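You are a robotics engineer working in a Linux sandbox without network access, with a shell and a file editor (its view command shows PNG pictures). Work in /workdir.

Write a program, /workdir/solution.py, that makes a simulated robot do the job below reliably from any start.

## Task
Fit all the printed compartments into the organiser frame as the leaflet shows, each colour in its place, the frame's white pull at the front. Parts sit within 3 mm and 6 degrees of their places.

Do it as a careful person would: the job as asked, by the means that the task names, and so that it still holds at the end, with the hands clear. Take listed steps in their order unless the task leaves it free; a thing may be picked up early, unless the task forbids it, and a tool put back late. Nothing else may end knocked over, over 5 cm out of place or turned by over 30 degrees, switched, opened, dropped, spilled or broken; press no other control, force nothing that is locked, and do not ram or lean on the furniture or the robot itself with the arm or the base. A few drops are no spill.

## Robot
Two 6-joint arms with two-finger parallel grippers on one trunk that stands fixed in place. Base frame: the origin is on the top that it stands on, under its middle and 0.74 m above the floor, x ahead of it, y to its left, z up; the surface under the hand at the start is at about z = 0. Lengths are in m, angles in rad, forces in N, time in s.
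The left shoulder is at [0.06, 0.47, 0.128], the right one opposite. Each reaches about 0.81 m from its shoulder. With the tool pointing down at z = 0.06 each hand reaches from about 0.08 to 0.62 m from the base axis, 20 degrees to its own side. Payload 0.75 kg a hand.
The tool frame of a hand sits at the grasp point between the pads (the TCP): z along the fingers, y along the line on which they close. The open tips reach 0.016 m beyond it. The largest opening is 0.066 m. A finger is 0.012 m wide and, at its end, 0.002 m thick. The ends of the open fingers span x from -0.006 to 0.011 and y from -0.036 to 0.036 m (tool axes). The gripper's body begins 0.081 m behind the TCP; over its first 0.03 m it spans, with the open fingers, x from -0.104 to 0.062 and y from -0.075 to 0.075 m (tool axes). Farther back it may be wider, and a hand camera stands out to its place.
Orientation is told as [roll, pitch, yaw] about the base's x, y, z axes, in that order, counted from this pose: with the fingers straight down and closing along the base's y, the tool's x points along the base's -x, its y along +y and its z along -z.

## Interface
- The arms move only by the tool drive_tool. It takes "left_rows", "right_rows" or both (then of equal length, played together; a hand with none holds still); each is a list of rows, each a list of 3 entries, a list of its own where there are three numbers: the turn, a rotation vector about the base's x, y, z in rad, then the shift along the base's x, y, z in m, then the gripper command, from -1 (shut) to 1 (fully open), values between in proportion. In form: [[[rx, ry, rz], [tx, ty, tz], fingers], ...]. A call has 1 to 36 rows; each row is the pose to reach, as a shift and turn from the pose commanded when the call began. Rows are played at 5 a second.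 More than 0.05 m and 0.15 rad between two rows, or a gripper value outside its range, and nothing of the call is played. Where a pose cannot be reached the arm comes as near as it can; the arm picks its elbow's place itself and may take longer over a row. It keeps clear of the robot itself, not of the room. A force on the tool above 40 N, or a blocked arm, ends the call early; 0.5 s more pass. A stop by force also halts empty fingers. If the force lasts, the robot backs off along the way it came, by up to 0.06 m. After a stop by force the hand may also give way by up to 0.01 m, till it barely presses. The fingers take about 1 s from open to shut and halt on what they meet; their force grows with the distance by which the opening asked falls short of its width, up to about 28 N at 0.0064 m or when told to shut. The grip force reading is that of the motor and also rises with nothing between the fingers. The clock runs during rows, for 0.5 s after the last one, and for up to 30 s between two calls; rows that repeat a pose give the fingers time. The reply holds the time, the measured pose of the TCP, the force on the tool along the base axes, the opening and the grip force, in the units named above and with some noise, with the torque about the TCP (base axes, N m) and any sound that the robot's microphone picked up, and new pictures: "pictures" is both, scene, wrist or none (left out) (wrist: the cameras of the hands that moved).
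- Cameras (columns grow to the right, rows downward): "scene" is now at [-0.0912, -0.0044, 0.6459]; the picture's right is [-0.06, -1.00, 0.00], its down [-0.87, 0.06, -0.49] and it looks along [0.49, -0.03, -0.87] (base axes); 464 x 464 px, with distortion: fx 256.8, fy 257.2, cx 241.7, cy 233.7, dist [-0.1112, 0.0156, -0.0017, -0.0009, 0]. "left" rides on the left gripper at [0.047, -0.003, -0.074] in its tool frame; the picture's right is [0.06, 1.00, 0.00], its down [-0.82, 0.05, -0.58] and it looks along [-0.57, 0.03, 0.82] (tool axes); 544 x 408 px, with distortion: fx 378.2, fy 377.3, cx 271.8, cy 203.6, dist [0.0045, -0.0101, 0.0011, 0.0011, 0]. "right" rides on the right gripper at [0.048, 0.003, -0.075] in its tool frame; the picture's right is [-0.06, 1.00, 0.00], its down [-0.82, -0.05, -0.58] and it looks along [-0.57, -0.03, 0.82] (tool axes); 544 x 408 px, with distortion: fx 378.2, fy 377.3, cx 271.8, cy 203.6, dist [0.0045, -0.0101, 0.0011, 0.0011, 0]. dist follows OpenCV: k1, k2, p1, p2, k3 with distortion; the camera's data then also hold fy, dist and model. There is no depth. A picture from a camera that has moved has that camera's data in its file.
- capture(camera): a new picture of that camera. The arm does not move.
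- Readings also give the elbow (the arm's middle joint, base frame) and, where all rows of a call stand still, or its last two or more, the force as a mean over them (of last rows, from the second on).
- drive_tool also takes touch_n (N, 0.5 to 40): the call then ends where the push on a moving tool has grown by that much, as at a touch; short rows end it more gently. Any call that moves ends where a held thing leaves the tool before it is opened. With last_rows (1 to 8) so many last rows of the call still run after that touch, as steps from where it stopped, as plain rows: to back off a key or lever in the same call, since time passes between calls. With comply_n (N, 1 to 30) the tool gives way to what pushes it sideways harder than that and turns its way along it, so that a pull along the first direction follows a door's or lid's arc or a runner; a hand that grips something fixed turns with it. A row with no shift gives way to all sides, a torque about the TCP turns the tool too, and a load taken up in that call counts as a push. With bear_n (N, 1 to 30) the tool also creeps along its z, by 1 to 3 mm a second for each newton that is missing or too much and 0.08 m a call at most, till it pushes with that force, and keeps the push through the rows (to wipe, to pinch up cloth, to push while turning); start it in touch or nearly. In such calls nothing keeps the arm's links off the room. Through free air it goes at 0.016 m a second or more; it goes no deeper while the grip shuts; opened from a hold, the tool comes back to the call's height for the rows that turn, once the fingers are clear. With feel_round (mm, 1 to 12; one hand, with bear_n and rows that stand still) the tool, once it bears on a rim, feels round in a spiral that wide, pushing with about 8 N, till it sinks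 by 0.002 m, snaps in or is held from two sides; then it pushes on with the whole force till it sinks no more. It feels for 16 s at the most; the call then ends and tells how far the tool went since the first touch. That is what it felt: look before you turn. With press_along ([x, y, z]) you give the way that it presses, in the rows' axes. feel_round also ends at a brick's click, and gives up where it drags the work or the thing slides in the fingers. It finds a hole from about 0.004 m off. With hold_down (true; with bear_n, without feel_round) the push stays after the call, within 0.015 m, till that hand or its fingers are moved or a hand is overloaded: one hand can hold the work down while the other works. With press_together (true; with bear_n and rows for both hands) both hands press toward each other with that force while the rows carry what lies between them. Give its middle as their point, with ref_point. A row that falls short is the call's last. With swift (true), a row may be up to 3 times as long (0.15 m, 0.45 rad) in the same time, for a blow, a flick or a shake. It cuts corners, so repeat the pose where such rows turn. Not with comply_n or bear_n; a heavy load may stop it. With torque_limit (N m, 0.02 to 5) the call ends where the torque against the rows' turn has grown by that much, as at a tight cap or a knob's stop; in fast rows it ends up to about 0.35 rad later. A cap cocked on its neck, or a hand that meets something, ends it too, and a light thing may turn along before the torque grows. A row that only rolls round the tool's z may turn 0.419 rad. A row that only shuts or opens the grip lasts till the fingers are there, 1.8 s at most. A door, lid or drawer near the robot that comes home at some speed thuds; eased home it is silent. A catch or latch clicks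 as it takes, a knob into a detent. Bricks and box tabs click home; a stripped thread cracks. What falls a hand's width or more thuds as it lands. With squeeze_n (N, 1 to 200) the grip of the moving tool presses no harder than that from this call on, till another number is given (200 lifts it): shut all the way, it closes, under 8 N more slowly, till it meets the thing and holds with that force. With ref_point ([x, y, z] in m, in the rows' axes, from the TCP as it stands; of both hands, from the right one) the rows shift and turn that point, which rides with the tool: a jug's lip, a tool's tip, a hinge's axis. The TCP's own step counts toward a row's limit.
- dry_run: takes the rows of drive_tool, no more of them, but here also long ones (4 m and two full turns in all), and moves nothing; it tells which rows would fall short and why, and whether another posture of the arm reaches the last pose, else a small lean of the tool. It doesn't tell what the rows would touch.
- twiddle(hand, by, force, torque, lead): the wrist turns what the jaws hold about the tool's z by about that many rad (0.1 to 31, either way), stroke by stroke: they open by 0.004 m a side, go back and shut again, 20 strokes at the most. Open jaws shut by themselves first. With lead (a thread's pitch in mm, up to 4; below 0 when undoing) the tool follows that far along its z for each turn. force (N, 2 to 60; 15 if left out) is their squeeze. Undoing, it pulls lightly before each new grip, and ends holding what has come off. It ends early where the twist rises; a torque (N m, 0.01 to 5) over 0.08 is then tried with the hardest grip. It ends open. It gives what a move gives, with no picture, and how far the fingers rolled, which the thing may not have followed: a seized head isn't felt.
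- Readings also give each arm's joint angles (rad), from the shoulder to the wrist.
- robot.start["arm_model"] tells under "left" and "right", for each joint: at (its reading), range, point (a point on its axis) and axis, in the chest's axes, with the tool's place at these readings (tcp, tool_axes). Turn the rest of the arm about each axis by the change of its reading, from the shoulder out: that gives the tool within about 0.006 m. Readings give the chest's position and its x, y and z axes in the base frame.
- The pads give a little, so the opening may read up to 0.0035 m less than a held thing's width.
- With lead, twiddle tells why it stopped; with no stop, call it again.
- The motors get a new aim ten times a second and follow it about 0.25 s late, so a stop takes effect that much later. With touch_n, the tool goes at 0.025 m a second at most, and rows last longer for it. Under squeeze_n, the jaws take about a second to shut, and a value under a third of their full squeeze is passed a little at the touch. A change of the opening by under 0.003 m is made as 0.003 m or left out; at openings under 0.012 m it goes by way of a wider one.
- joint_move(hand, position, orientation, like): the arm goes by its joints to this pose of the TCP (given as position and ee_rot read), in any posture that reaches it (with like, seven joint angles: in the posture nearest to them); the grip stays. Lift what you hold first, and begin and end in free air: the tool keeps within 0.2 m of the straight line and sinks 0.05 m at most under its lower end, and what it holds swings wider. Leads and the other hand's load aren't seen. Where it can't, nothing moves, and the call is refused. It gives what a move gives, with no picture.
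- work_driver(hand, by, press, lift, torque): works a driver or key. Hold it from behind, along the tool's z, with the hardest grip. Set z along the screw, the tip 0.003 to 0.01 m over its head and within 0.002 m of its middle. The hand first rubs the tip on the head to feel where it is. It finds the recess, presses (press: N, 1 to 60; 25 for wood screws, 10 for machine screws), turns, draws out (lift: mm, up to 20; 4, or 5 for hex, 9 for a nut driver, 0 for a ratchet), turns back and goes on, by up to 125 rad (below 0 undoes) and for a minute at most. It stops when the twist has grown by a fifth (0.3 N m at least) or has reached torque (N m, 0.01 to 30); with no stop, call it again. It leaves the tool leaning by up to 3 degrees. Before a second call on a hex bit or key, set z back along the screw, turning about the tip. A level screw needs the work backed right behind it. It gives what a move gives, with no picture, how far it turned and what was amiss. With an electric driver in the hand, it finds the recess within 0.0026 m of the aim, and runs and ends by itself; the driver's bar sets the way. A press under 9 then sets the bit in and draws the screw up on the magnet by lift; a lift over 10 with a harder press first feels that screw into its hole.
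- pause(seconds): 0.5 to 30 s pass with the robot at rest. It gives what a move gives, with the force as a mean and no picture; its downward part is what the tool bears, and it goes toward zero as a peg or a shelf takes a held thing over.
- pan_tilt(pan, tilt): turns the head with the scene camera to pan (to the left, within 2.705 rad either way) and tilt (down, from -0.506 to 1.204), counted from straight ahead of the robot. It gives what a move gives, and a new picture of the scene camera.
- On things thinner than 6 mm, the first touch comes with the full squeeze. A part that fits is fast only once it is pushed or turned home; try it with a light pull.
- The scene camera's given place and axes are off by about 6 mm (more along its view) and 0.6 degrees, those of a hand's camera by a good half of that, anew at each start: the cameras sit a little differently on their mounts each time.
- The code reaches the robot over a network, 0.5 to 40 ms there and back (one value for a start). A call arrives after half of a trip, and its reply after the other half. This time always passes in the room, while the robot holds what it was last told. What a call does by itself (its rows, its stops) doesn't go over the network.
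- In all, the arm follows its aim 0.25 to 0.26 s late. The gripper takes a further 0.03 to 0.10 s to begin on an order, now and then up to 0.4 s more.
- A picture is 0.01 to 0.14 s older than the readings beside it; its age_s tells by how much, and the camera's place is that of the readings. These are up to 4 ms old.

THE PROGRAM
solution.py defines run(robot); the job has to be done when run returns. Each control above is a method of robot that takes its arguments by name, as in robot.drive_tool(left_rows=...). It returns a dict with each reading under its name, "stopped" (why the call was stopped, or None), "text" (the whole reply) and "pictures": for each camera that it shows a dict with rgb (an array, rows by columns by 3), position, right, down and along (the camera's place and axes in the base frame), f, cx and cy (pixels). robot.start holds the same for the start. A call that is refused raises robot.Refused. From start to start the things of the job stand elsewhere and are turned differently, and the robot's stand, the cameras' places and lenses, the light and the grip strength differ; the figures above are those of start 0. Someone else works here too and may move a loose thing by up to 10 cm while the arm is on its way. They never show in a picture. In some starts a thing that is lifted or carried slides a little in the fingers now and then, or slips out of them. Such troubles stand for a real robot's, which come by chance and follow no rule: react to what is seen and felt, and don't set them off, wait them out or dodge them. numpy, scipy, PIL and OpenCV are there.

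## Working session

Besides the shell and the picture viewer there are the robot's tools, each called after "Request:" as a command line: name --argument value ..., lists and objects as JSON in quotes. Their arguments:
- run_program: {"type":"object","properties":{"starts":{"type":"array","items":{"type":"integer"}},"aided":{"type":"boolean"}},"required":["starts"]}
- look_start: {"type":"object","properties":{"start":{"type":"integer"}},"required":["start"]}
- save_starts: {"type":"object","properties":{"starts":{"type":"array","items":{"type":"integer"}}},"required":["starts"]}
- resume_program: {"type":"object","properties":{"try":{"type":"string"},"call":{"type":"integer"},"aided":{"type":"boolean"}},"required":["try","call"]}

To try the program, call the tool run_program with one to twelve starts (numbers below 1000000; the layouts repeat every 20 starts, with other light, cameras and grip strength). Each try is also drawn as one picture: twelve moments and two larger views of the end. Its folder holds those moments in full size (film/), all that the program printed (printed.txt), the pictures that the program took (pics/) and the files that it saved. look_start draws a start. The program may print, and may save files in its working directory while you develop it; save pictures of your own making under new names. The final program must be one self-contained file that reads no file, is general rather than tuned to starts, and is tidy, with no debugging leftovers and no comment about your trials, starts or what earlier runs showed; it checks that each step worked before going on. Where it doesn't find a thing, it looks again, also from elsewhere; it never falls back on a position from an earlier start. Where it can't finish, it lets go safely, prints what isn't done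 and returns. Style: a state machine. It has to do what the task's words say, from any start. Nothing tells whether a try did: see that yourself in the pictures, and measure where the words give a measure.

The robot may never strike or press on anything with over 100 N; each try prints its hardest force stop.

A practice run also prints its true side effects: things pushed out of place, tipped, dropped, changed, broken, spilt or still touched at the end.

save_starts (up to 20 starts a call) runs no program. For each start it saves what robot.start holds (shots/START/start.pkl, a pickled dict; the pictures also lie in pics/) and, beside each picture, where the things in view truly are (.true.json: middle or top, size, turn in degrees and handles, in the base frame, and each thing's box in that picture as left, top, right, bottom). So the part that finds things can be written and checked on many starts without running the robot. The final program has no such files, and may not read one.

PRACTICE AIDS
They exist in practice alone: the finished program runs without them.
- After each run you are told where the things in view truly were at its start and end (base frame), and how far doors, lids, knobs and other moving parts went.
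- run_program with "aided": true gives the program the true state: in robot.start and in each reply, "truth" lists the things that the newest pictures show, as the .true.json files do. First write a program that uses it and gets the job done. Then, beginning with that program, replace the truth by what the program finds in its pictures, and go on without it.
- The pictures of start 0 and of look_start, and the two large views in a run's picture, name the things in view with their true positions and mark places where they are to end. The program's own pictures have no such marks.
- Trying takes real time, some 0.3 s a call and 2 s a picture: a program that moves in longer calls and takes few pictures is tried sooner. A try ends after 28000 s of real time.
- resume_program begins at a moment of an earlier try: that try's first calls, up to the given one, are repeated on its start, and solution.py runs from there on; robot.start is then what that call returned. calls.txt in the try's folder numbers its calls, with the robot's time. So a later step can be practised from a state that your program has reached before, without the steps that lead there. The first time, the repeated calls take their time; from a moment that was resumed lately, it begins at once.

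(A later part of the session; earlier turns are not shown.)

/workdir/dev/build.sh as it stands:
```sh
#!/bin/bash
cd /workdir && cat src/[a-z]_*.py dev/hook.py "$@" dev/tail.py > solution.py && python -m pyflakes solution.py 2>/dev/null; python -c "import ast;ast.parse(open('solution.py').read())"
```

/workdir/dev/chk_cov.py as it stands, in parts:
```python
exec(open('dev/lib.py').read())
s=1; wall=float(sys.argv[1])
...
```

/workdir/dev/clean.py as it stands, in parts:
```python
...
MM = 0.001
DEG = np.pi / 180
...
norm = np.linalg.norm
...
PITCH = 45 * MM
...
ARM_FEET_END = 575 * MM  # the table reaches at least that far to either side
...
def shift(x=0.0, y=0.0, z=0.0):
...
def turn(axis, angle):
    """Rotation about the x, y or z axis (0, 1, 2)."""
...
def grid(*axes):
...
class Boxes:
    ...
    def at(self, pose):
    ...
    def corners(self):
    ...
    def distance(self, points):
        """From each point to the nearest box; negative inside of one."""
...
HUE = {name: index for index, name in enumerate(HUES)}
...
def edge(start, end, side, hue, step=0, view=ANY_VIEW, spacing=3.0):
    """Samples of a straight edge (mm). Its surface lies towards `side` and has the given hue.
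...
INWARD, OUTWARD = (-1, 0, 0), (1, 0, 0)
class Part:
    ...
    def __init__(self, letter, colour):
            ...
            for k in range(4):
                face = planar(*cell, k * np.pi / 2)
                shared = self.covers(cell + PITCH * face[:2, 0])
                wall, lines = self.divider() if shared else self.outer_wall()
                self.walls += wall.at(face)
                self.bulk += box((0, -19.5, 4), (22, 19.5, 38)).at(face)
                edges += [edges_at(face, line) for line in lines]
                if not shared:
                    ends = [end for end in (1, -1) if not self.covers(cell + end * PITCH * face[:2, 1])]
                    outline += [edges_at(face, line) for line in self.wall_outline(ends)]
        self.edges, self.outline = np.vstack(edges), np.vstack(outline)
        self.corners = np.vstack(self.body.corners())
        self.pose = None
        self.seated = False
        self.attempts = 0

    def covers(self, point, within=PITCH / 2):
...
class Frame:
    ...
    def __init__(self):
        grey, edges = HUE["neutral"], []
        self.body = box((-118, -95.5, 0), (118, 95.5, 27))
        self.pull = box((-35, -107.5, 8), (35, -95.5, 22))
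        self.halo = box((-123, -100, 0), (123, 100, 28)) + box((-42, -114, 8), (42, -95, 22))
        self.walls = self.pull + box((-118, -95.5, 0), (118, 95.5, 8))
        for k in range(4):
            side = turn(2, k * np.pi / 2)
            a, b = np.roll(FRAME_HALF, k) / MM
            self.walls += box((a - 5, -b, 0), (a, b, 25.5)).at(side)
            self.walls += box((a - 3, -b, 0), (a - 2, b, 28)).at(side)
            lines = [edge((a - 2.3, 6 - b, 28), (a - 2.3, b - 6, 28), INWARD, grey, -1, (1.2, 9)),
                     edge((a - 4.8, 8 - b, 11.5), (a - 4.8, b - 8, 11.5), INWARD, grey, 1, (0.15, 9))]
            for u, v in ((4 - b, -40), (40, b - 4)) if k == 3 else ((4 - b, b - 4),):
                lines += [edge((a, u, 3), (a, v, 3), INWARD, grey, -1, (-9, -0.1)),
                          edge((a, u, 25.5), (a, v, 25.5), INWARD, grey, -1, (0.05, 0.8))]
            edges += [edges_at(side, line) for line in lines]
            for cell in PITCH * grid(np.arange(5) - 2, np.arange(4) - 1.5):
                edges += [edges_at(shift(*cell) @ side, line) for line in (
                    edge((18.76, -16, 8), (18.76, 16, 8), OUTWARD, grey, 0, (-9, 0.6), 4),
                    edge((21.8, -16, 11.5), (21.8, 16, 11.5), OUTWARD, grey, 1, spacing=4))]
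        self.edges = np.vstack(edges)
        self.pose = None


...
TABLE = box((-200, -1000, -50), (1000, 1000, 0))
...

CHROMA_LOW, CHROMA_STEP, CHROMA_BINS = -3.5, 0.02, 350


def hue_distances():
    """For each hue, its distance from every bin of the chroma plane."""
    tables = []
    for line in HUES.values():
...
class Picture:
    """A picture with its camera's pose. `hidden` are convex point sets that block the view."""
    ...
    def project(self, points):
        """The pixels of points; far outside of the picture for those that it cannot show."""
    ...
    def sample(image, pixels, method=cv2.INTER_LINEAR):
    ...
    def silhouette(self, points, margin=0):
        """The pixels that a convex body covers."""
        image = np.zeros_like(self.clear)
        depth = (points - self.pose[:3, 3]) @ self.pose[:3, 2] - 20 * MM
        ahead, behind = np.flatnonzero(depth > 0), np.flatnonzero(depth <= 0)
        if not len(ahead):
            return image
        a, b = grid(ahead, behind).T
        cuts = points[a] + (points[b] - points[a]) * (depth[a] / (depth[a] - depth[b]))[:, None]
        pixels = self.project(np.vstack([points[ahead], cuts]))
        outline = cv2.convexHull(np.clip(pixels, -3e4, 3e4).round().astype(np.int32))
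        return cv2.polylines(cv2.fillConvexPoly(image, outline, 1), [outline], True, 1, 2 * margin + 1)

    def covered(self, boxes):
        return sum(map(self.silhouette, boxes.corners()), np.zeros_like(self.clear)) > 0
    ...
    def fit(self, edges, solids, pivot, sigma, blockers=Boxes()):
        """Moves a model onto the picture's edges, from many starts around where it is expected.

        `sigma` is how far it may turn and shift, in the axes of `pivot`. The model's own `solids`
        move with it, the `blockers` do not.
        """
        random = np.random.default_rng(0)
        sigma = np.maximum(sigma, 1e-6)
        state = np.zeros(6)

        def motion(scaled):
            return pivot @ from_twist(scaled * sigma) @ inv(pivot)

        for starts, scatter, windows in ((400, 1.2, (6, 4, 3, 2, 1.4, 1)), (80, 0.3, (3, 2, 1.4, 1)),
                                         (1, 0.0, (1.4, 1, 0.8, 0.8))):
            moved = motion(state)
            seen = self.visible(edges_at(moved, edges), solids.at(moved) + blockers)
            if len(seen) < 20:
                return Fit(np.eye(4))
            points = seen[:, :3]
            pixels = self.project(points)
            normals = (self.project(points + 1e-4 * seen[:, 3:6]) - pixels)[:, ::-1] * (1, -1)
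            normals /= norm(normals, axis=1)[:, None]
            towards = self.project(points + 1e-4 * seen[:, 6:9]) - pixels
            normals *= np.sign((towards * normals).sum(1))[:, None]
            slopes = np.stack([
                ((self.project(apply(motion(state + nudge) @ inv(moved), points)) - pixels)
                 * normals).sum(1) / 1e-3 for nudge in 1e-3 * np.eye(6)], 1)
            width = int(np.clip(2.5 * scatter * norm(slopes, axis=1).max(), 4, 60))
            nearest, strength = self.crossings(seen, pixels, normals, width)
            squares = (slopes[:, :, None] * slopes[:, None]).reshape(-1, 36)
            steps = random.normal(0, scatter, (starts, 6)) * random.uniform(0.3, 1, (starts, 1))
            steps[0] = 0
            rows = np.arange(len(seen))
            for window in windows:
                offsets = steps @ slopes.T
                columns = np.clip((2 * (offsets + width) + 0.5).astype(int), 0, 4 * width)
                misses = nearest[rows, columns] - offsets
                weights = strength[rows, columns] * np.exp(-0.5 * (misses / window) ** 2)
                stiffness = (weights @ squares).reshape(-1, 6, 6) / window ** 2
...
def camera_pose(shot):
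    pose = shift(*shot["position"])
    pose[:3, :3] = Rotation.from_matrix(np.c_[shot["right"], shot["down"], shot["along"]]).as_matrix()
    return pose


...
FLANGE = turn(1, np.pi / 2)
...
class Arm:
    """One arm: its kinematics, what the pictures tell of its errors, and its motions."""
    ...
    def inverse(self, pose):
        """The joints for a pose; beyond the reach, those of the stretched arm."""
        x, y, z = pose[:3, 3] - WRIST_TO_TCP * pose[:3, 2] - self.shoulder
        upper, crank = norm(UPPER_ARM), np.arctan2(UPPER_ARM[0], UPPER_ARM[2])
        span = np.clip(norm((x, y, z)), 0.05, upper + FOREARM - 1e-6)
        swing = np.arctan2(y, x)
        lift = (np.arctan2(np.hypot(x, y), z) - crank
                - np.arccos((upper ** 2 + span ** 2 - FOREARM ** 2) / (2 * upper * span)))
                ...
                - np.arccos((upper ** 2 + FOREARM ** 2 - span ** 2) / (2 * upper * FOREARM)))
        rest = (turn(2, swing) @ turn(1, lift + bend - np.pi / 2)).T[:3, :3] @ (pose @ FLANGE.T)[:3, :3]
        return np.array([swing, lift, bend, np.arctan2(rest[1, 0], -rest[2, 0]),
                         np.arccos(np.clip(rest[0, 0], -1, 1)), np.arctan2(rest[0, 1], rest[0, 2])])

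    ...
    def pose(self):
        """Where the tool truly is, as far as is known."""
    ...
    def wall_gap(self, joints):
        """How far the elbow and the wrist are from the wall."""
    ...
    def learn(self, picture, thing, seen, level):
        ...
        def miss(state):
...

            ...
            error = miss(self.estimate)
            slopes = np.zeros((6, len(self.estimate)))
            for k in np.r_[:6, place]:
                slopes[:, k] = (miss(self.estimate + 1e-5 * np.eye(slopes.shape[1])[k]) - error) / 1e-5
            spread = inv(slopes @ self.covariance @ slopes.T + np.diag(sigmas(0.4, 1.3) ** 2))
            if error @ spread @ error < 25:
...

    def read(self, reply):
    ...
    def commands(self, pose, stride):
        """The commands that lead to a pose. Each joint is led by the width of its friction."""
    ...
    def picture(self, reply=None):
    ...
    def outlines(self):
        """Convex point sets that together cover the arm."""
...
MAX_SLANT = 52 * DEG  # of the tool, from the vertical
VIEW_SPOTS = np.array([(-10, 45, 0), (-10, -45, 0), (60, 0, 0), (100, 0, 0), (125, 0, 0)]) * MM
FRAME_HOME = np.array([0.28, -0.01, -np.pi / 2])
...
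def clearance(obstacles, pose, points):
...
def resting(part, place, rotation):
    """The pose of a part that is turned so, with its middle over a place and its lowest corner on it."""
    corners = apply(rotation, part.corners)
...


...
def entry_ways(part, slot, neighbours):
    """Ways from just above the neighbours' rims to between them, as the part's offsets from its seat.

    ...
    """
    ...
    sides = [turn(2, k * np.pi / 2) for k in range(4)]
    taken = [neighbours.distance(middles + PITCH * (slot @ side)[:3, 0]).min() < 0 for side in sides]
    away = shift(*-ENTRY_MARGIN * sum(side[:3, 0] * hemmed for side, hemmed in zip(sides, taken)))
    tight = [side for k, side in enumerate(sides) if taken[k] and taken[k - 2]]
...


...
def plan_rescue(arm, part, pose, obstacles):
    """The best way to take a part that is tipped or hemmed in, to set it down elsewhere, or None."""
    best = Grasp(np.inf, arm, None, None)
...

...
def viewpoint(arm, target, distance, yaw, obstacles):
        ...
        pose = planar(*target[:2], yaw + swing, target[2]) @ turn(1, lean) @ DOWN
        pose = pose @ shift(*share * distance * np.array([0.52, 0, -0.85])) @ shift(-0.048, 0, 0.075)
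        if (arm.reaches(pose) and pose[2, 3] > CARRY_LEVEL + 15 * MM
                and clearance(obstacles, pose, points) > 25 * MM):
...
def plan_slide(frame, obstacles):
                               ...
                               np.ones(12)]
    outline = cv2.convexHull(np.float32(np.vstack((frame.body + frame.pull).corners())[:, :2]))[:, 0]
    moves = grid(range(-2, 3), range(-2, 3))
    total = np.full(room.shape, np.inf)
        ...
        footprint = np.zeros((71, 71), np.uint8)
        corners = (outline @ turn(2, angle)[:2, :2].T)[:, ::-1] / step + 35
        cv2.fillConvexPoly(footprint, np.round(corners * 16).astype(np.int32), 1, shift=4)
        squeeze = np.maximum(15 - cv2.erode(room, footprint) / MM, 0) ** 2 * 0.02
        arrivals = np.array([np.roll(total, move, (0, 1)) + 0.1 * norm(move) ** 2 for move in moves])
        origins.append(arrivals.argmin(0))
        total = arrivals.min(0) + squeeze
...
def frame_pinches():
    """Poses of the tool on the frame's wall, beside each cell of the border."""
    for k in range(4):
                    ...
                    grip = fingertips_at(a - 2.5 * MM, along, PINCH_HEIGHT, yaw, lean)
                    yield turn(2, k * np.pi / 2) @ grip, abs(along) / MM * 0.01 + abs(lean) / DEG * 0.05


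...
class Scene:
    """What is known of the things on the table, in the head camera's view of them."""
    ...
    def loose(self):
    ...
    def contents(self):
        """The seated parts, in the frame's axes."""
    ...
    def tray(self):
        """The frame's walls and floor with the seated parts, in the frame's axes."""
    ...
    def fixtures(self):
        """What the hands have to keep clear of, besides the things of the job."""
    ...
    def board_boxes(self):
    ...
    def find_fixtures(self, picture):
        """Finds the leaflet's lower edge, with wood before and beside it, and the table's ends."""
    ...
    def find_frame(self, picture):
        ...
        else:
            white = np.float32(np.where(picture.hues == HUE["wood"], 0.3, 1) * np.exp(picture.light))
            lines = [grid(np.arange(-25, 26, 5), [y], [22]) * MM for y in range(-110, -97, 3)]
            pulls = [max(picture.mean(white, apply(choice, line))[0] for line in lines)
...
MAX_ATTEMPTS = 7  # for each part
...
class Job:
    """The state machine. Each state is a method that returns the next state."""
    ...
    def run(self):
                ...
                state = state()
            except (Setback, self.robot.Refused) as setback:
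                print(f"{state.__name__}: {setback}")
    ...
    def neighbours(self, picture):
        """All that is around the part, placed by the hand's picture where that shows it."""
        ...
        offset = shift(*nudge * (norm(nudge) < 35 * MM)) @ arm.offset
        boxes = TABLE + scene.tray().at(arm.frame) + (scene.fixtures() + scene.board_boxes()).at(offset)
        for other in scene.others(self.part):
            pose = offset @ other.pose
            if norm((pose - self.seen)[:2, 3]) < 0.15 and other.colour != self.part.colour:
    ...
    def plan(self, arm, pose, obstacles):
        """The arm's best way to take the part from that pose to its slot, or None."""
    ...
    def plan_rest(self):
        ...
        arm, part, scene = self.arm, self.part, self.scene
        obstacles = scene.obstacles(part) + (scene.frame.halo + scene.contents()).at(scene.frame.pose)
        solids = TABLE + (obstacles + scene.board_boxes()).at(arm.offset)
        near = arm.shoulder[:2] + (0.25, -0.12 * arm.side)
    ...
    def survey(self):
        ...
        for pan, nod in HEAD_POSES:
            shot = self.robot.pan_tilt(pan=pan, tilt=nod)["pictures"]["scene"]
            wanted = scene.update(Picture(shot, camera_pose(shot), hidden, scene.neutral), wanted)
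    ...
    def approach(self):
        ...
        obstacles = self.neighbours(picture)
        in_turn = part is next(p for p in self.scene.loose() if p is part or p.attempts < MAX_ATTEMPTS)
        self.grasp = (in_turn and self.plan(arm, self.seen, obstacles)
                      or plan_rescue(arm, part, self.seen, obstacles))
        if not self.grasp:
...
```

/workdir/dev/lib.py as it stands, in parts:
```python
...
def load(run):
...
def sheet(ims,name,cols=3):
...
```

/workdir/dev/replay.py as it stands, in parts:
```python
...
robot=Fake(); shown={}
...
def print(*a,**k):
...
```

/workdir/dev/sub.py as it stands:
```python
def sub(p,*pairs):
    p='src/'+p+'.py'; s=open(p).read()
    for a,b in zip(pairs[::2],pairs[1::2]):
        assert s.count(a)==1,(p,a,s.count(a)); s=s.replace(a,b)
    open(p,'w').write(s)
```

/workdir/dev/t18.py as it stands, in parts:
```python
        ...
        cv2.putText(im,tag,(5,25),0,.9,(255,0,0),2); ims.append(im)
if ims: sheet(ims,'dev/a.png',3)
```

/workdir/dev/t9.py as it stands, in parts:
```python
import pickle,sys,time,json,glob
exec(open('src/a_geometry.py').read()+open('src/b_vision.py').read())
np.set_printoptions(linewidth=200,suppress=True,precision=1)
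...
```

```bash
cd /workdir && python - <<'EOF'
exec(open('dev/sub.py').read())
sub('a_geometry',
'''                    ends = [end for end in (1, -1) if not self.covers(cell + end * PITCH * face[:2, 1])]
''','''                    beside = PITCH * face[:2, 1]
                    ends = [end for end in (1, -1) if not self.covers(cell + end * beside)]
''',
'''            lines = [edge((a - 2.3, 6 - b, 28), (a - 2.3, b - 6, 28), INWARD, grey, -1, (1.2, 9)),
                     edge((a - 4.8, 8 - b, 11.5), (a - 4.8, b - 8, 11.5), INWARD, grey, 1, (0.15, 9))]
''','''            crest, foot = a - 2.3, a - 4.8
            lines = [edge((crest, 6 - b, 28), (crest, b - 6, 28), INWARD, grey, -1, (1.2, 9)),
                     edge((foot, 8 - b, 11.5), (foot, b - 8, 11.5), INWARD, grey, 1, (0.15, 9))]
''')
sub('b_vision',
'''        return cv2.polylines(cv2.fillConvexPoly(image, outline, 1), [outline], True, 1, 2 * margin + 1)
''','''        cv2.fillConvexPoly(image, outline, 1)
        return cv2.polylines(image, [outline], True, 1, 2 * margin + 1)
''',
'''        for starts, scatter, windows in ((400, 1.2, (6, 4, 3, 2, 1.4, 1)), (80, 0.3, (3, 2, 1.4, 1)),
                                         (1, 0.0, (1.4, 1, 0.8, 0.8))):
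''','''        for starts, scatter, windows in FIT_ROUNDS:
''',
'''CHROMA_LOW, CHROMA_STEP, CHROMA_BINS = -3.5, 0.02, 350
''','''CHROMA_LOW, CHROMA_STEP, CHROMA_BINS = -3.5, 0.02, 350
# For each round of an edge fit: the number of guesses, their scatter, and the windows in pixels.
FIT_ROUNDS = ((400, 1.2, (6, 4, 3, 2, 1.4, 1)),
              (80, 0.3, (3, 2, 1.4, 1)),
              (1, 0.0, (1.4, 1, 0.8, 0.8)))
''',
'for starts, scatter, windows in FIT_ROUNDS','for guesses, scatter, windows in FIT_ROUNDS',
'(starts, 6)) * random.uniform(0.3, 1, (starts, 1))','(guesses, 6)) * random.uniform(0.3, 1, (guesses, 1))',
'from many starts around where it is expected','from many guesses around where it is expected',
'''    pose = shift(*shot["position"])
    pose[:3, :3] = Rotation.from_matrix(np.c_[shot["right"], shot["down"], shot["along"]]).as_matrix()
''','''    pose, axes = shift(*shot["position"]), np.c_[shot["right"], shot["down"], shot["along"]]
    pose[:3, :3] = Rotation.from_matrix(axes).as_matrix()
''')
sub('c_arm',
'''        rest = (turn(2, swing) @ turn(1, lift + bend - np.pi / 2)).T[:3, :3] @ (pose @ FLANGE.T)[:3, :3]
''','''        forearm = turn(2, swing) @ turn(1, lift + bend - np.pi / 2)
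        rest = forearm.T @ pose @ FLANGE.T
''',
'''            slopes = np.zeros((6, len(self.estimate)))
            for k in np.r_[:6, place]:
                slopes[:, k] = (miss(self.estimate + 1e-5 * np.eye(slopes.shape[1])[k]) - error) / 1e-5
''','''            slopes, nudges = np.zeros((6, len(self.estimate))), 1e-5 * np.eye(len(self.estimate))
            for k in np.r_[:6, place]:
                slopes[:, k] = (miss(self.estimate + nudges[k]) - error) / 1e-5
''')
sub('d_plan',
'"""The pose of a part that is turned so, with its middle over a place and its lowest corner on it."""','"""The pose of a part that is turned so and rests on a place, with its middle over it."""',
'''"""Ways from just above the neighbours' rims to between them, as the part's offsets from its seat.''','''"""Ways from just above the neighbours' rims to between them, as offsets from the part's seat.''',
'''    taken = [neighbours.distance(middles + PITCH * (slot @ side)[:3, 0]).min() < 0 for side in sides]
''','''    taken = [clearance(neighbours, shift(*PITCH * (slot @ side)[:3, 0]), middles) < 0
             for side in sides]
''',
'"""The best way to take a part that is tipped or hemmed in, to set it down elsewhere, or None."""','"""The best way to take a tipped or hemmed-in part and set it down elsewhere, or None."""',
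'''        pose = pose @ shift(*share * distance * np.array([0.52, 0, -0.85])) @ shift(-0.048, 0, 0.075)
''','''        pose = pose @ shift(*-share * distance * CAMERA_SIGHT - CAMERA_PLACE)
''',
'''VIEW_SPOTS =''','''CAMERA_PLACE = np.array([48, 0, -75]) * MM  # roughly, in the tool frame
CAMERA_SIGHT = np.array([-0.52, 0, 0.85])
VIEW_SPOTS =''',
'''    outline = cv2.convexHull(np.float32(np.vstack((frame.body + frame.pull).corners())[:, :2]))[:, 0]
''','''    corners = np.vstack((frame.body + frame.pull).corners())
    outline = cv2.convexHull(np.float32(corners[:, :2]))[:, 0]
''',
'''        corners = (outline @ turn(2, angle)[:2, :2].T)[:, ::-1] / step + 35
        cv2.fillConvexPoly(footprint, np.round(corners * 16).astype(np.int32), 1, shift=4)
''','''        pixels = (outline @ turn(2, angle)[:2, :2].T)[:, ::-1] / step + 35
        cv2.fillConvexPoly(footprint, np.round(pixels * 16).astype(np.int32), 1, shift=4)
''',
'''        arrivals = np.array([np.roll(total, move, (0, 1)) + 0.1 * norm(move) ** 2 for move in moves])
''','''        arrivals = np.array([np.roll(total, move, (0, 1)) + 0.1 * move @ move for move in moves])
''',
'''                    yield turn(2, k * np.pi / 2) @ grip, abs(along) / MM * 0.01 + abs(lean) / DEG * 0.05
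''','''                    cost = abs(along) / MM * 0.01 + abs(lean) / DEG * 0.05
                    yield turn(2, k * np.pi / 2) @ grip, cost
''',
'''"""Poses of the tool on the frame's wall, beside each cell of the border."""''','''"""Poses of the tool on the frame's wall, all around it, each with its cost."""''')
sub('e_scene',
'''            white = np.float32(np.where(picture.hues == HUE["wood"], 0.3, 1) * np.exp(picture.light))
''','''            white = np.float32(np.where(score < 0, 0.3, 1) * np.exp(picture.light))
''')
sub('f_job',
'''        boxes = TABLE + scene.tray().at(arm.frame) + (scene.fixtures() + scene.board_boxes()).at(offset)
''','''        boxes = TABLE + scene.tray().at(arm.frame)
        boxes += (scene.fixtures() + scene.board_boxes()).at(offset)
''',
'''        obstacles = scene.obstacles(part) + (scene.frame.halo + scene.contents()).at(scene.frame.pose)
''','''        tray = (scene.frame.halo + scene.contents()).at(scene.frame.pose)
        obstacles = scene.obstacles(part) + tray
''',
'''        in_turn = part is next(p for p in self.scene.loose() if p is part or p.attempts < MAX_ATTEMPTS)
        self.grasp = (in_turn and self.plan(arm, self.seen, obstacles)
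''','''        due = next(p for p in self.scene.loose() if p is part or p.attempts < MAX_ATTEMPTS)
        self.grasp = (part is due and self.plan(arm, self.seen, obstacles)
''',
'''            except (Setback, self.robot.Refused) as setback:''','''            except (Setback, self.robot.Refused, ValueError, cv2.error) as setback:''')
EOF
awk 'length>100{print FILENAME":"FNR": "length": "$0}' src/*.py
cat > dev/hook_wall.py <<'EOF'

_W = {"left": [], "right": []}
_play = Arm.play
def play(self, commands, pictures="none"):
    _W[self.name] += [self.wall_gap(self.inverse(c)) for c in commands[1:] if self.wall != ARM_FEET_END]
    r = _play(self, commands, pictures)
    if "leant" in r["text"]: print("LEANT", len(self.robot.log) - 1)
    return r
Arm.play = play
_wd = Job.withdraw
def withdraw(self):
    r = _wd(self); print("walls", self.scene.ends.round(3), "gap R %.0f L %.0f" % (min(_W["right"]) / MM, min(_W["left"]) / MM)); return r
withdraw.__name__ = "withdraw"; Job.withdraw = withdraw
EOF
timeout 500 python dev/replay.py 022_start76 60 "" 55 | tail -12 | cut -c1-160; dev/build.sh dev/hook_wall.py; grep -l Traceback runs/*/printed.txt
```

```text
diverged at 8: drive_tool vs drive_tool
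[array([0., 0., 0., 0., 0., 0.]), array([0., 0., 0., 0., 0., 0.])] []
```

Request:
run_program --starts '[81,82,72,95,97,100,70,71,65,79]'

```text
start 81: the program ran to its end; ended at 340 s after 146 calls; force stops 0; side effects: none; picture: runs/023_start81/film.png
truly, at the start (base frame, m): organiser frame middle [0.367, 0.076, 0.014], turned -92.0 degrees; corner compartment middle [0.458, 0.426, 0.028], turned 3.0 degrees; long compartment middle [0.494, -0.235, 0.028], turned -93.0 degrees; square compartment middle [0.289, -0.139, 0.028], turned -85.0 degrees; double compartment middle [0.474, 0.284, 0.028], turned -87.0 degrees; double compartment middle [0.392, -0.175, 0.028], turned -3.0 degrees; double compartment middle [0.284, 0.296, 0.028], turned 3.0 degrees; square compartment middle [0.357, 0.281, 0.028], turned 180.0 degrees; square compartment middle [0.275, -0.244, 0.028], turned 30.0 degrees; corner compartment middle [0.386, -0.291, 0.028], turned -93.0 degrees; square compartment middle [0.277, 0.435, 0.028], turned -83.0 degrees; square compartment middle [0.357, 0.389, 0.028], turned -77.0 degrees; parts board middle [0.389, -0.23, 0.005], turned -93.0 degrees; parts board middle [0.386, 0.36, 0.005], turned -87.0 degrees; leaflet middle [0.673, 0.082, 0.133], turned -90.0 degrees
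truly, at the end (base frame, m): organiser frame middle [0.286, 0.043, 0.014], turned -87.0 degrees; corner compartment middle [0.332, 0.113, 0.027], turned -87.0 degrees; long compartment middle [0.361, 0.001, 0.027], turned -87.0 degrees; square compartment middle [0.221, 0.084, 0.027], turned -85.0 degrees; double compartment middle [0.292, 0.043, 0.027], turned -86.0 degrees; double compartment middle [0.318, -0.024, 0.027], turned 93.0 degrees; double compartment middle [0.242, 0.13, 0.027], turned 93.0 degrees; square compartment middle [0.267, 0.086, 0.027], turned 93.0 degrees; square compartment middle [0.272, -0.003, 0.027], turned 93.0 degrees; corner compartment middle [0.25, -0.026, 0.027], turned -87.0 degrees; square compartment middle [0.312, 0.089, 0.027], turned -176.0 degrees; square compartment middle [0.224, 0.039, 0.027], turned -87.0 degrees; parts board middle [0.386, 0.36, 0.005], turned -87.0 degrees; parts board middle [0.389, -0.23, 0.005], turned -93.0 degrees
ins 3 3 3 2 3 3 3 2 2 2 2
walls [-0.592  0.8  ] gap R 37 L 197
All compartments are fitted.
real 531 s

start 82: the program ran to its end; ended at 405 s after 157 calls; force stops 0; side effects: none; picture: runs/023_start82/film.png
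truly, at the start (base frame, m): organiser frame middle [0.419, 0.067, 0.014], turned -9.0 degrees; corner compartment middle [0.468, 0.45, 0.028], turned -119.0 degrees; long compartment middle [0.482, -0.236, 0.028], turned -89.0 degrees; square compartment middle [0.27, -0.157, 0.028], turned -81.0 degrees; double compartment middle [0.461, 0.27, 0.028], turned 169.0 degrees; double compartment middle [0.376, -0.184, 0.028], turned 1.0 degrees; double compartment middle [0.288, 0.304, 0.028], turned 1.0 degrees; square compartment middle [0.371, 0.285, 0.028], turned -95.0 degrees; square compartment middle [0.272, -0.247, 0.028], turned -94.0 degrees; corner compartment middle [0.378, -0.301, 0.028], turned -89.0 degrees; square compartment middle [0.285, 0.444, 0.028], turned -85.0 degrees; square compartment middle [0.363, 0.395, 0.028], turned -79.0 degrees; parts board middle [0.377, -0.239, 0.005], turned -89.0 degrees; parts board middle [0.392, 0.366, 0.005], turned -89.0 degrees; leaflet middle [0.682, 0.157, 0.133], turned -90.0 degrees
truly, at the end (base frame, m): organiser frame middle [0.288, 0.026, 0.014], turned -90.0 degrees; corner compartment middle [0.339, 0.094, 0.027], turned -90.0 degrees; long compartment middle [0.362, -0.019, 0.027], turned -90.0 degrees; square compartment middle [0.227, 0.071, 0.027], turned -88.0 degrees; double compartment middle [0.295, 0.026, 0.027], turned 90.0 degrees; double compartment middle [0.318, -0.041, 0.027], turned 90.0 degrees; double compartment middle [0.249, 0.116, 0.027], turned 91.0 degrees; square compartment middle [0.272, 0.072, 0.027], turned -180.0 degrees; square compartment middle [0.272, -0.019, 0.027], turned -91.0 degrees; corner compartment middle [0.25, -0.041, 0.027], turned -90.0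 degrees; square compartment middle [0.317, 0.071, 0.027], turned 180.0 degrees; square compartment middle [0.227, 0.026, 0.027], turned -90.0 degrees; parts board middle [0.392, 0.366, 0.005], turned -89.0 degrees; parts board middle [0.377, -0.239, 0.005], turned -89.0 degrees
grip: @33 the orange part is not where it was
ins 3 3 3 3 2 2 2 2 3 3 3
walls [-0.584  0.8  ] gap R 31 L 225
All compartments are fitted.
real 608 s

start 72: the program ran to its end; ended at 358 s after 151 calls; force stops 0; side effects: none; picture: runs/023_start72/film.png
truly, at the start (base frame, m): organiser frame middle [0.411, 0.087, 0.014], turned -91.0 degrees; corner compartment middle [0.484, 0.439, 0.028], turned 1.0 degrees; long compartment middle [0.477, -0.2, 0.028], turned -89.0 degrees; square compartment middle [0.266, -0.118, 0.028], turned -81.0 degrees; double compartment middle [0.484, 0.319, 0.028], turned -161.0 degrees; double compartment middle [0.371, -0.146, 0.028], turned 1.0 degrees; double compartment middle [0.306, 0.296, 0.028], turned 18.0 degrees; square compartment middle [0.389, 0.295, 0.028], turned -95.0 degrees; square compartment middle [0.267, -0.208, 0.028], turned -94.0 degrees; corner compartment middle [0.373, -0.263, 0.028], turned -89.0 degrees; square compartment middle [0.289, 0.424, 0.028], turned 95.0 degrees; square compartment middle [0.381, 0.405, 0.028], turned -79.0 degrees; parts board middle [0.372, -0.201, 0.005], turned -89.0 degrees; parts board middle [0.41, 0.375, 0.005], turned -89.0 degrees; leaflet middle [0.67, 0.01, 0.133], turned -88.0 degrees
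truly, at the end (base frame, m): organiser frame middle [0.294, 0.058, 0.014], turned -86.0 degrees; corner compartment middle [0.34, 0.129, 0.027], turned -86.0 degrees; long compartment middle [0.37, 0.018, 0.027], turned -86.0 degrees; square compartment middle [0.228, 0.099, 0.027], turned -86.0 degrees; double compartment middle [0.3, 0.058, 0.027], turned 94.0 degrees; double compartment middle [0.328, -0.007, 0.027], turned 95.0 degrees; double compartment middle [0.248, 0.145, 0.027], turned 94.0 degrees; square compartment middle [0.274, 0.102, 0.027], turned -175.0 degrees; square compartment middle [0.281, 0.012, 0.027], turned -85.0 degrees; corner compartment middle [0.26, -0.012, 0.027], turned -85.0 degrees; square compartment middle [0.319, 0.105, 0.027], turned 5.0 degrees; square compartment middle [0.233, 0.054, 0.027], turned -85.0 degrees; parts board middle [0.41, 0.375, 0.005], turned -89.0 degrees; parts board middle [0.372, -0.201, 0.005], turned -89.0 degrees
ins 3 3 4 3 3 2 3 2 2 3 2
walls [-0.596  0.8  ] gap R 35 L 215
All compartments are fitted.
real 548 s

start 95: the program ran to its end; ended at 381 s after 157 calls; force stops 0; side effects: none; picture: runs/023_start95/film.png
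truly, at the start (base frame, m): organiser frame middle [0.381, 0.071, 0.014], turned -85.0 degrees; corner compartment middle [0.436, 0.42, 0.028], turned 130.0 degrees; long compartment middle [0.428, -0.211, 0.028], turned -92.0 degrees; square compartment middle [0.221, -0.12, 0.028], turned -84.0 degrees; double compartment middle [0.429, 0.287, 0.028], turned -95.0 degrees; double compartment middle [0.325, -0.153, 0.028], turned -2.0 degrees; double compartment middle [0.222, 0.335, 0.028], turned -164.0 degrees; square compartment middle [0.323, 0.296, 0.028], turned -101.0 degrees; square compartment middle [0.218, -0.21, 0.028], turned -97.0 degrees; corner compartment middle [0.321, -0.27, 0.028], turned -92.0 degrees; square compartment middle [0.245, 0.445, 0.028], turned -3.0 degrees; square compartment middle [0.325, 0.406, 0.028], turned -85.0 degrees; parts board middle [0.323, -0.208, 0.005], turned -92.0 degrees; parts board middle [0.351, 0.374, 0.005], turned -95.0 degrees; leaflet middle [0.625, 0.085, 0.133], turned -90.0 degrees
truly, at the end (base frame, m): organiser frame middle [0.287, 0.048, 0.014], turned -89.0 degrees; corner compartment middle [0.336, 0.117, 0.027], turned -89.0 degrees; long compartment middle [0.361, 0.004, 0.027], turned -89.0 degrees; square compartment middle [0.225, 0.091, 0.027], turned -89.0 degrees; double compartment middle [0.293, 0.048, 0.027], turned -89.0 degrees; double compartment middle [0.317, -0.019, 0.027], turned 91.0 degrees; double compartment middle [0.246, 0.137, 0.027], turned -89.0 degrees; square compartment middle [0.27, 0.092, 0.027], turned -179.0 degrees; square compartment middle [0.271, 0.003, 0.027], turned -89.0 degrees; corner compartment middle [0.249, -0.02, 0.027], turned -89.0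 degrees; square compartment middle [0.315, 0.093, 0.027], turned -89.0 degrees; square compartment middle [0.226, 0.047, 0.027], turned -89.0 degrees; parts board middle [0.351, 0.374, 0.005], turned -95.0 degrees; parts board middle [0.323, -0.208, 0.005], turned -92.0 degrees
ins 3 2 4 3 3 2 3 2 3 3 3
walls [-0.6  0.8] gap R 32 L 184
All compartments are fitted.
real 571 s

start 97: the program ran to its end; ended at 380 s after 155 calls; force stops 0; side effects: none; picture: runs/023_start97/film.png
truly, at the start (base frame, m): organiser frame middle [0.315, 0.076, 0.014], turned -92.0 degrees; corner compartment middle [0.413, 0.414, 0.028], turned -3.0 degrees; long compartment middle [0.442, -0.228, 0.028], turned -95.0 degrees; square compartment middle [0.24, -0.124, 0.028], turned -87.0 degrees; double compartment middle [0.415, 0.272, 0.028], turned -93.0 degrees; double compartment middle [0.327, -0.163, 0.028], turned -24.0 degrees; double compartment middle [0.227, 0.302, 0.028], turned -3.0 degrees; square compartment middle [0.318, 0.288, 0.028], turned -45.0 degrees; square compartment middle [0.232, -0.214, 0.028], turned -100.0 degrees; corner compartment middle [0.331, -0.28, 0.028], turned -95.0 degrees; square compartment middle [0.234, 0.442, 0.028], turned -89.0 degrees; square compartment middle [0.308, 0.388, 0.028], turned -83.0 degrees; parts board middle [0.337, -0.218, 0.005], turned -95.0 degrees; leaflet middle [0.625, 0.085, 0.133], turned -90.0 degrees; parts board middle [0.335, 0.356, 0.005], turned -93.0 degrees
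truly, at the end (base frame, m): organiser frame middle [0.28, 0.061, 0.014], turned -90.0 degrees; corner compartment middle [0.331, 0.129, 0.027], turned -90.0 degrees; long compartment middle [0.353, 0.016, 0.027], turned -91.0 degrees; square compartment middle [0.219, 0.107, 0.027], turned -90.0 degrees; double compartment middle [0.286, 0.062, 0.027], turned -90.0 degrees; double compartment middle [0.308, -0.007, 0.027], turned 90.0 degrees; double compartment middle [0.241, 0.152, 0.027], turned 90.0 degrees; square compartment middle [0.264, 0.106, 0.027], turned -90.0 degrees; square compartment middle [0.263, 0.017, 0.027], turned -90.0 degrees; corner compartment middle [0.241, -0.005, 0.027], turned -90.0 degrees; square compartment middle [0.308, 0.106, 0.027], turned 180.0 degrees; square compartment middle [0.219, 0.062, 0.027], turned -90.0 degrees; parts board middle [0.335, 0.356, 0.005], turned -93.0 degrees; parts board middle [0.337, -0.218, 0.005], turned -95.0 degrees
grip: @19 the teal part is not where it was
ins 3 3 3 4 2 2 2 2 2 2 2
walls [-0.58  0.8 ] gap R 28 L 178
All compartments are fitted.
real 568 s

start 100: the program ran to its end; ended at 342 s after 142 calls; force stops 0; side effects: none; picture: runs/023_start100/film.png
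truly, at the start (base frame, m): organiser frame middle [0.376, -0.045, 0.014], turned -90.0 degrees; corner compartment middle [0.412, 0.294, 0.028], turned 3.0 degrees; long compartment middle [0.438, -0.353, 0.028], turned -91.0 degrees; square compartment middle [0.229, -0.265, 0.028], turned -83.0 degrees; double compartment middle [0.447, 0.174, 0.028], turned 142.0 degrees; double compartment middle [0.338, -0.284, 0.028], turned -28.0 degrees; double compartment middle [0.237, 0.164, 0.028], turned 3.0 degrees; square compartment middle [0.321, 0.147, 0.028], turned -93.0 degrees; square compartment middle [0.228, -0.355, 0.028], turned -96.0 degrees; corner compartment middle [0.332, -0.413, 0.028], turned -91.0 degrees; square compartment middle [0.231, 0.32, 0.028], turned 28.0 degrees; square compartment middle [0.31, 0.257, 0.028], turned -77.0 degrees; parts board middle [0.333, -0.351, 0.005], turned -91.0 degrees; parts board middle [0.339, 0.228, 0.005], turned -87.0 degrees; leaflet middle [0.625, -0.065, 0.133], turned -90.0 degrees
truly, at the end (base frame, m): organiser frame middle [0.261, -0.036, 0.014], turned -93.0 degrees; corner compartment middle [0.315, 0.03, 0.027], turned -93.0 degrees; long compartment middle [0.332, -0.085, 0.027], turned -93.0 degrees; square compartment middle [0.202, 0.012, 0.027], turned -93.0 degrees; double compartment middle [0.267, -0.036, 0.027], turned 87.0 degrees; double compartment middle [0.286, -0.105, 0.027], turned 87.0 degrees; double compartment middle [0.226, 0.056, 0.027], turned 87.0 degrees; square compartment middle [0.247, 0.01, 0.027], turned -93.0 degrees; square compartment middle [0.242, -0.079, 0.027], turned -92.0 degrees; corner compartment middle [0.218, -0.101, 0.027], turned -93.0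 degrees; square compartment middle [0.292, 0.007, 0.027], turned -4.0 degrees; square compartment middle [0.2, -0.033, 0.027], turned -93.0 degrees; parts board middle [0.333, -0.351, 0.005], turned -91.0 degrees; parts board middle [0.339, 0.228, 0.005], turned -87.0 degrees
ins 3 2 2 3 2 2 3 3 2 3 2
walls [-0.768  0.8  ] gap R 153 L 177
All compartments are fitted.
real 521 s

start 70: the program ran to its end; ended at 391 s after 162 calls; force stops 0; side effects: none; picture: runs/023_start70/film.png
truly, at the start (base frame, m): organiser frame middle [0.355, -0.081, 0.014], turned -87.0 degrees; corner compartment middle [0.411, 0.286, 0.028], turned 6.0 degrees; long compartment middle [0.443, -0.363, 0.028], turned -88.0 degrees; square compartment middle [0.23, -0.284, 0.028], turned -80.0 degrees; double compartment middle [0.45, 0.128, 0.028], turned -60.0 degrees; double compartment middle [0.336, -0.311, 0.028], turned 2.0 degrees; double compartment middle [0.246, 0.145, 0.028], turned 6.0 degrees; square compartment middle [0.33, 0.134, 0.028], turned -90.0 degrees; square compartment middle [0.233, -0.374, 0.028], turned -93.0 degrees; corner compartment middle [0.34, -0.428, 0.028], turned -88.0 degrees; square compartment middle [0.23, 0.284, 0.028], turned -80.0 degrees; square compartment middle [0.312, 0.243, 0.028], turned -74.0 degrees; parts board middle [0.338, -0.366, 0.005], turned -88.0 degrees; parts board middle [0.343, 0.216, 0.005], turned -84.0 degrees
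truly, at the end (base frame, m): organiser frame middle [0.285, -0.067, 0.014], turned -89.0 degrees; corner compartment middle [0.335, 0.001, 0.027], turned -89.0 degrees; long compartment middle [0.359, -0.111, 0.027], turned -89.0 degrees; square compartment middle [0.222, -0.024, 0.027], turned -89.0 degrees; double compartment middle [0.291, -0.067, 0.027], turned -89.0 degrees; double compartment middle [0.315, -0.135, 0.027], turned 91.0 degrees; double compartment middle [0.244, 0.023, 0.027], turned 91.0 degrees; square compartment middle [0.268, -0.022, 0.027], turned -89.0 degrees; square compartment middle [0.269, -0.113, 0.027], turned -89.0 degrees; corner compartment middle [0.246, -0.135, 0.027], turned -89.0 degrees; square compartment middle [0.313, -0.022, 0.027], turned -90.0 degrees; square compartment middle [0.223, -0.068, 0.027], turned -89.0 degrees; parts board middle [0.338, -0.366, 0.005], turned -88.0 degrees; parts board middle [0.343, 0.216, 0.005], turned -84.0 degrees
carry: @35 the left arm stopped: stopped in row 5 (left hand): the held
ins 2 5 3 4 3 2 3 3 3 2 3
walls [-0.748  0.8  ] gap R 113 L 178
All compartments are fitted.
real 598 s

start 71: the program ran to its end; ended at 392 s after 162 calls; force stops 0; side effects: none; picture: runs/023_start71/film.png
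truly, at the start (base frame, m): organiser frame middle [0.373, 0.063, 0.014], turned -87.0 degrees; corner compartment middle [0.448, 0.434, 0.028], turned 5.0 degrees; long compartment middle [0.482, -0.209, 0.028], turned -87.0 degrees; square compartment middle [0.286, -0.149, 0.028], turned 149.0 degrees; double compartment middle [0.457, 0.296, 0.028], turned 50.0 degrees; double compartment middle [0.374, -0.159, 0.028], turned 3.0 degrees; double compartment middle [0.28, 0.296, 0.028], turned 5.0 degrees; square compartment middle [0.364, 0.283, 0.028], turned -91.0 degrees; square compartment middle [0.272, -0.223, 0.028], turned -92.0 degrees; corner compartment middle [0.38, -0.275, 0.028], turned -87.0 degrees; square compartment middle [0.267, 0.435, 0.028], turned -81.0 degrees; square compartment middle [0.348, 0.392, 0.028], turned -75.0 degrees; parts board middle [0.377, -0.213, 0.005], turned -87.0 degrees; parts board middle [0.379, 0.365, 0.005], turned -85.0 degrees; leaflet middle [0.667, 0.078, 0.133], turned -91.0 degrees
truly, at the end (base frame, m): organiser frame middle [0.285, 0.054, 0.014], turned -91.0 degrees; corner compartment middle [0.338, 0.12, 0.027], turned -91.0 degrees; long compartment middle [0.358, 0.007, 0.027], turned -91.0 degrees; square compartment middle [0.224, 0.1, 0.027], turned 89.0 degrees; double compartment middle [0.292, 0.054, 0.027], turned -91.0 degrees; double compartment middle [0.313, -0.015, 0.027], turned 89.0 degrees; double compartment middle [0.247, 0.144, 0.027], turned 89.0 degrees; square compartment middle [0.27, 0.099, 0.027], turned -91.0 degrees; square compartment middle [0.268, 0.01, 0.027], turned -1.0 degrees; corner compartment middle [0.245, -0.014, 0.027], turned -91.0 degrees;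 square compartment middle [0.315, 0.098, 0.027], turned 179.0 degrees; square compartment middle [0.224, 0.055, 0.027], turned -91.0 degrees; parts board middle [0.379, 0.365, 0.005], turned -85.0 degrees; parts board middle [0.377, -0.213, 0.005], turned -87.0 degrees
grip: @83 the purple part is not where it was
ins 3 3 4 4 2 3 2 4 4 3 3
walls [-0.584  0.8  ] gap R 28 L 209
All compartments are fitted.
real 602 s

start 65: the program ran to its end; ended at 396 s after 160 calls; force stops 0; side effects: none; picture: runs/023_start65/film.png
truly, at the start (base frame, m): organiser frame middle [0.405, -0.015, 0.014], turned -90.0 degrees; corner compartment middle [0.47, 0.332, 0.028], turned 5.0 degrees; long compartment middle [0.486, -0.283, 0.028], turned -82.0 degrees; square compartment middle [0.266, -0.229, 0.028], turned -74.0 degrees; double compartment middle [0.509, 0.204, 0.028], turned 102.0 degrees; double compartment middle [0.374, -0.244, 0.028], turned 8.0 degrees; double compartment middle [0.301, 0.196, 0.028], turned 5.0 degrees; square compartment middle [0.386, 0.194, 0.028], turned 76.0 degrees; square compartment middle [0.279, -0.318, 0.028], turned -87.0 degrees; corner compartment middle [0.391, -0.36, 0.028], turned -82.0 degrees; square compartment middle [0.3, 0.34, 0.028], turned -85.0 degrees; square compartment middle [0.37, 0.292, 0.028], turned -75.0 degrees; parts board middle [0.382, -0.298, 0.005], turned -82.0 degrees; parts board middle [0.4, 0.264, 0.005], turned -85.0 degrees; leaflet middle [0.675, -0.015, 0.133], turned -90.0 degrees
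truly, at the end (base frame, m): organiser frame middle [0.278, -0.02, 0.014], turned -94.0 degrees; corner compartment middle [0.333, 0.045, 0.027], turned -94.0 degrees; long compartment middle [0.349, -0.07, 0.027], turned -93.0 degrees; square compartment middle [0.22, 0.029, 0.027], turned -93.0 degrees; double compartment middle [0.284, -0.021, 0.027], turned 86.0 degrees; double compartment middle [0.303, -0.089, 0.027], turned 86.0 degrees; double compartment middle [0.244, 0.072, 0.027], turned 86.0 degrees; square compartment middle [0.264, 0.026, 0.027], turned -4.0 degrees; square compartment middle [0.26, -0.063, 0.027], turned -3.0 degrees; corner compartment middle [0.235, -0.084, 0.027], turned -93.0 degrees; square compartment middle [0.31, 0.023, 0.027], turned -94.0 degrees; square compartment middle [0.217, -0.016, 0.027], turned -92.0 degrees; parts board middle [0.382, -0.298, 0.005], turned -82.0 degrees; parts board middle [0.4, 0.264, 0.005], turned -85.0 degrees
grip: @19 the teal part is not where it was
unseated yellow 142
appr 144 yellow seated tilt 1
ins 2 2 3 4 5 3 3 2 2 3 3
walls [-0.696  0.8  ] gap R 119 L 238
All compartments are fitted.
real 581 s

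start 79: the program ran to its end; ended at 336 s after 144 calls; force stops 0; side effects: none; picture: runs/023_start79/film.png
truly, at the start (base frame, m): organiser frame middle [0.312, -0.009, 0.014], turned -91.0 degrees; corner compartment middle [0.435, 0.334, 0.028], turned -3.0 degrees; long compartment middle [0.438, -0.289, 0.028], turned -81.0 degrees; square compartment middle [0.217, -0.256, 0.028], turned 37.0 degrees; double compartment middle [0.438, 0.192, 0.028], turned -93.0 degrees; double compartment middle [0.326, -0.251, 0.028], turned 9.0 degrees; double compartment middle [0.249, 0.22, 0.028], turned -3.0 degrees; square compartment middle [0.331, 0.197, 0.028], turned -99.0 degrees; square compartment middle [0.231, -0.326, 0.028], turned -86.0 degrees; corner compartment middle [0.343, -0.366, 0.028], turned -81.0 degrees; square compartment middle [0.245, 0.329, 0.028], turned 133.0 degrees; square compartment middle [0.33, 0.307, 0.028], turned -83.0 degrees; parts board middle [0.357, 0.276, 0.005], turned -93.0 degrees; leaflet middle [0.625, -0.015, 0.133], turned -90.0 degrees; parts board middle [0.334, -0.305, 0.005], turned -81.0 degrees
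truly, at the end (base frame, m): organiser frame middle [0.3, -0.014, 0.014], turned -94.0 degrees; corner compartment middle [0.355, 0.051, 0.027], turned -94.0 degrees; long compartment middle [0.371, -0.064, 0.027], turned -93.0 degrees; square compartment middle [0.241, 0.035, 0.027], turned -6.0 degrees; double compartment middle [0.306, -0.015, 0.027], turned -94.0 degrees; double compartment middle [0.324, -0.083, 0.027], turned 87.0 degrees; double compartment middle [0.266, 0.079, 0.027], turned 87.0 degrees; square compartment middle [0.286, 0.032, 0.027], turned -94.0 degrees; square compartment middle [0.281, -0.057, 0.027], turned -93.0 degrees; corner compartment middle [0.257, -0.079, 0.027], turned -93.0 degrees; square compartment middle [0.332, 0.029, 0.027], turned 86.0 degrees; square compartment middle [0.238, -0.011, 0.027], turned -94.0 degrees; parts board middle [0.334, -0.305, 0.005], turned -81.0 degrees; parts board middle [0.357, 0.276, 0.005], turned -93.0 degrees
ins 3 3 3 3 2 2 2 2 5 2 2
walls [-0.692  0.8  ] gap R 68 L 190
All compartments are fitted.
real 524 s
```

```bash
cd /workdir && cat > dev/ends2.py <<'EOF'
exec(open('dev/lib.py').read())
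ims=[]
for r in sys.argv[1:]:
    L=pickle.load(open(f'runs/{r}/log.pkl','rb'))
    class R: start={**L[0][2]}
    arms=[Arm(R,n) for n in('left','right')]
    k=next(k for k,x in enumerate(L) if x[0]=='pan_tilt')
    for a in arms: a.read(L[k][2])
    shot=dict(L[k][2]['pictures']['scene']); shot['rgb']=cv2.imdecode(shot['rgb'],1)
    p=Picture(shot,camera_pose(shot),[q for a in arms for q in a.outlines()])
    sc=Scene(); sc.find_fixtures(p)
    mid=np.array([.57,0,0])
    rgb=np.dstack([p.sample(shot['rgb'][...,c].astype('f4')*(.5+.5*p.clear),p.project(grid(np.arange(.8,-.2,-.004),np.arange(.85,-.85,-.004),[0])).reshape(250,425,2)) for c in range(3)]).astype('u1')
    w=p.sample(np.float32(p.hues==HUE['wood'])*p.clear+.3*(1-p.clear),p.project(grid(np.arange(.8,-.2,-.004),np.arange(.85,-.85,-.004),[0])).reshape(250,425,2))
    im=np.ascontiguousarray(np.hstack([rgb,np.repeat((w*255).astype('u1')[...,None],3,2)]))
    for e in sc.ends:
        for o in(0,425): cv2.line(im,(o+int((.85-e)/.004),0),(o+int((.85-e)/.004),249),(255,0,0),1)
    cv2.putText(im,r,(130,15),0,.5,(255,0,0),1); ims.append(im)
sheet(ims,'dev/a.png',2)
EOF
python dev/ends2.py 023_start100 023_start70 023_start79 023_start65 023_start97 023_start82 023_start71 023_start95
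```

```text
(no output)
```

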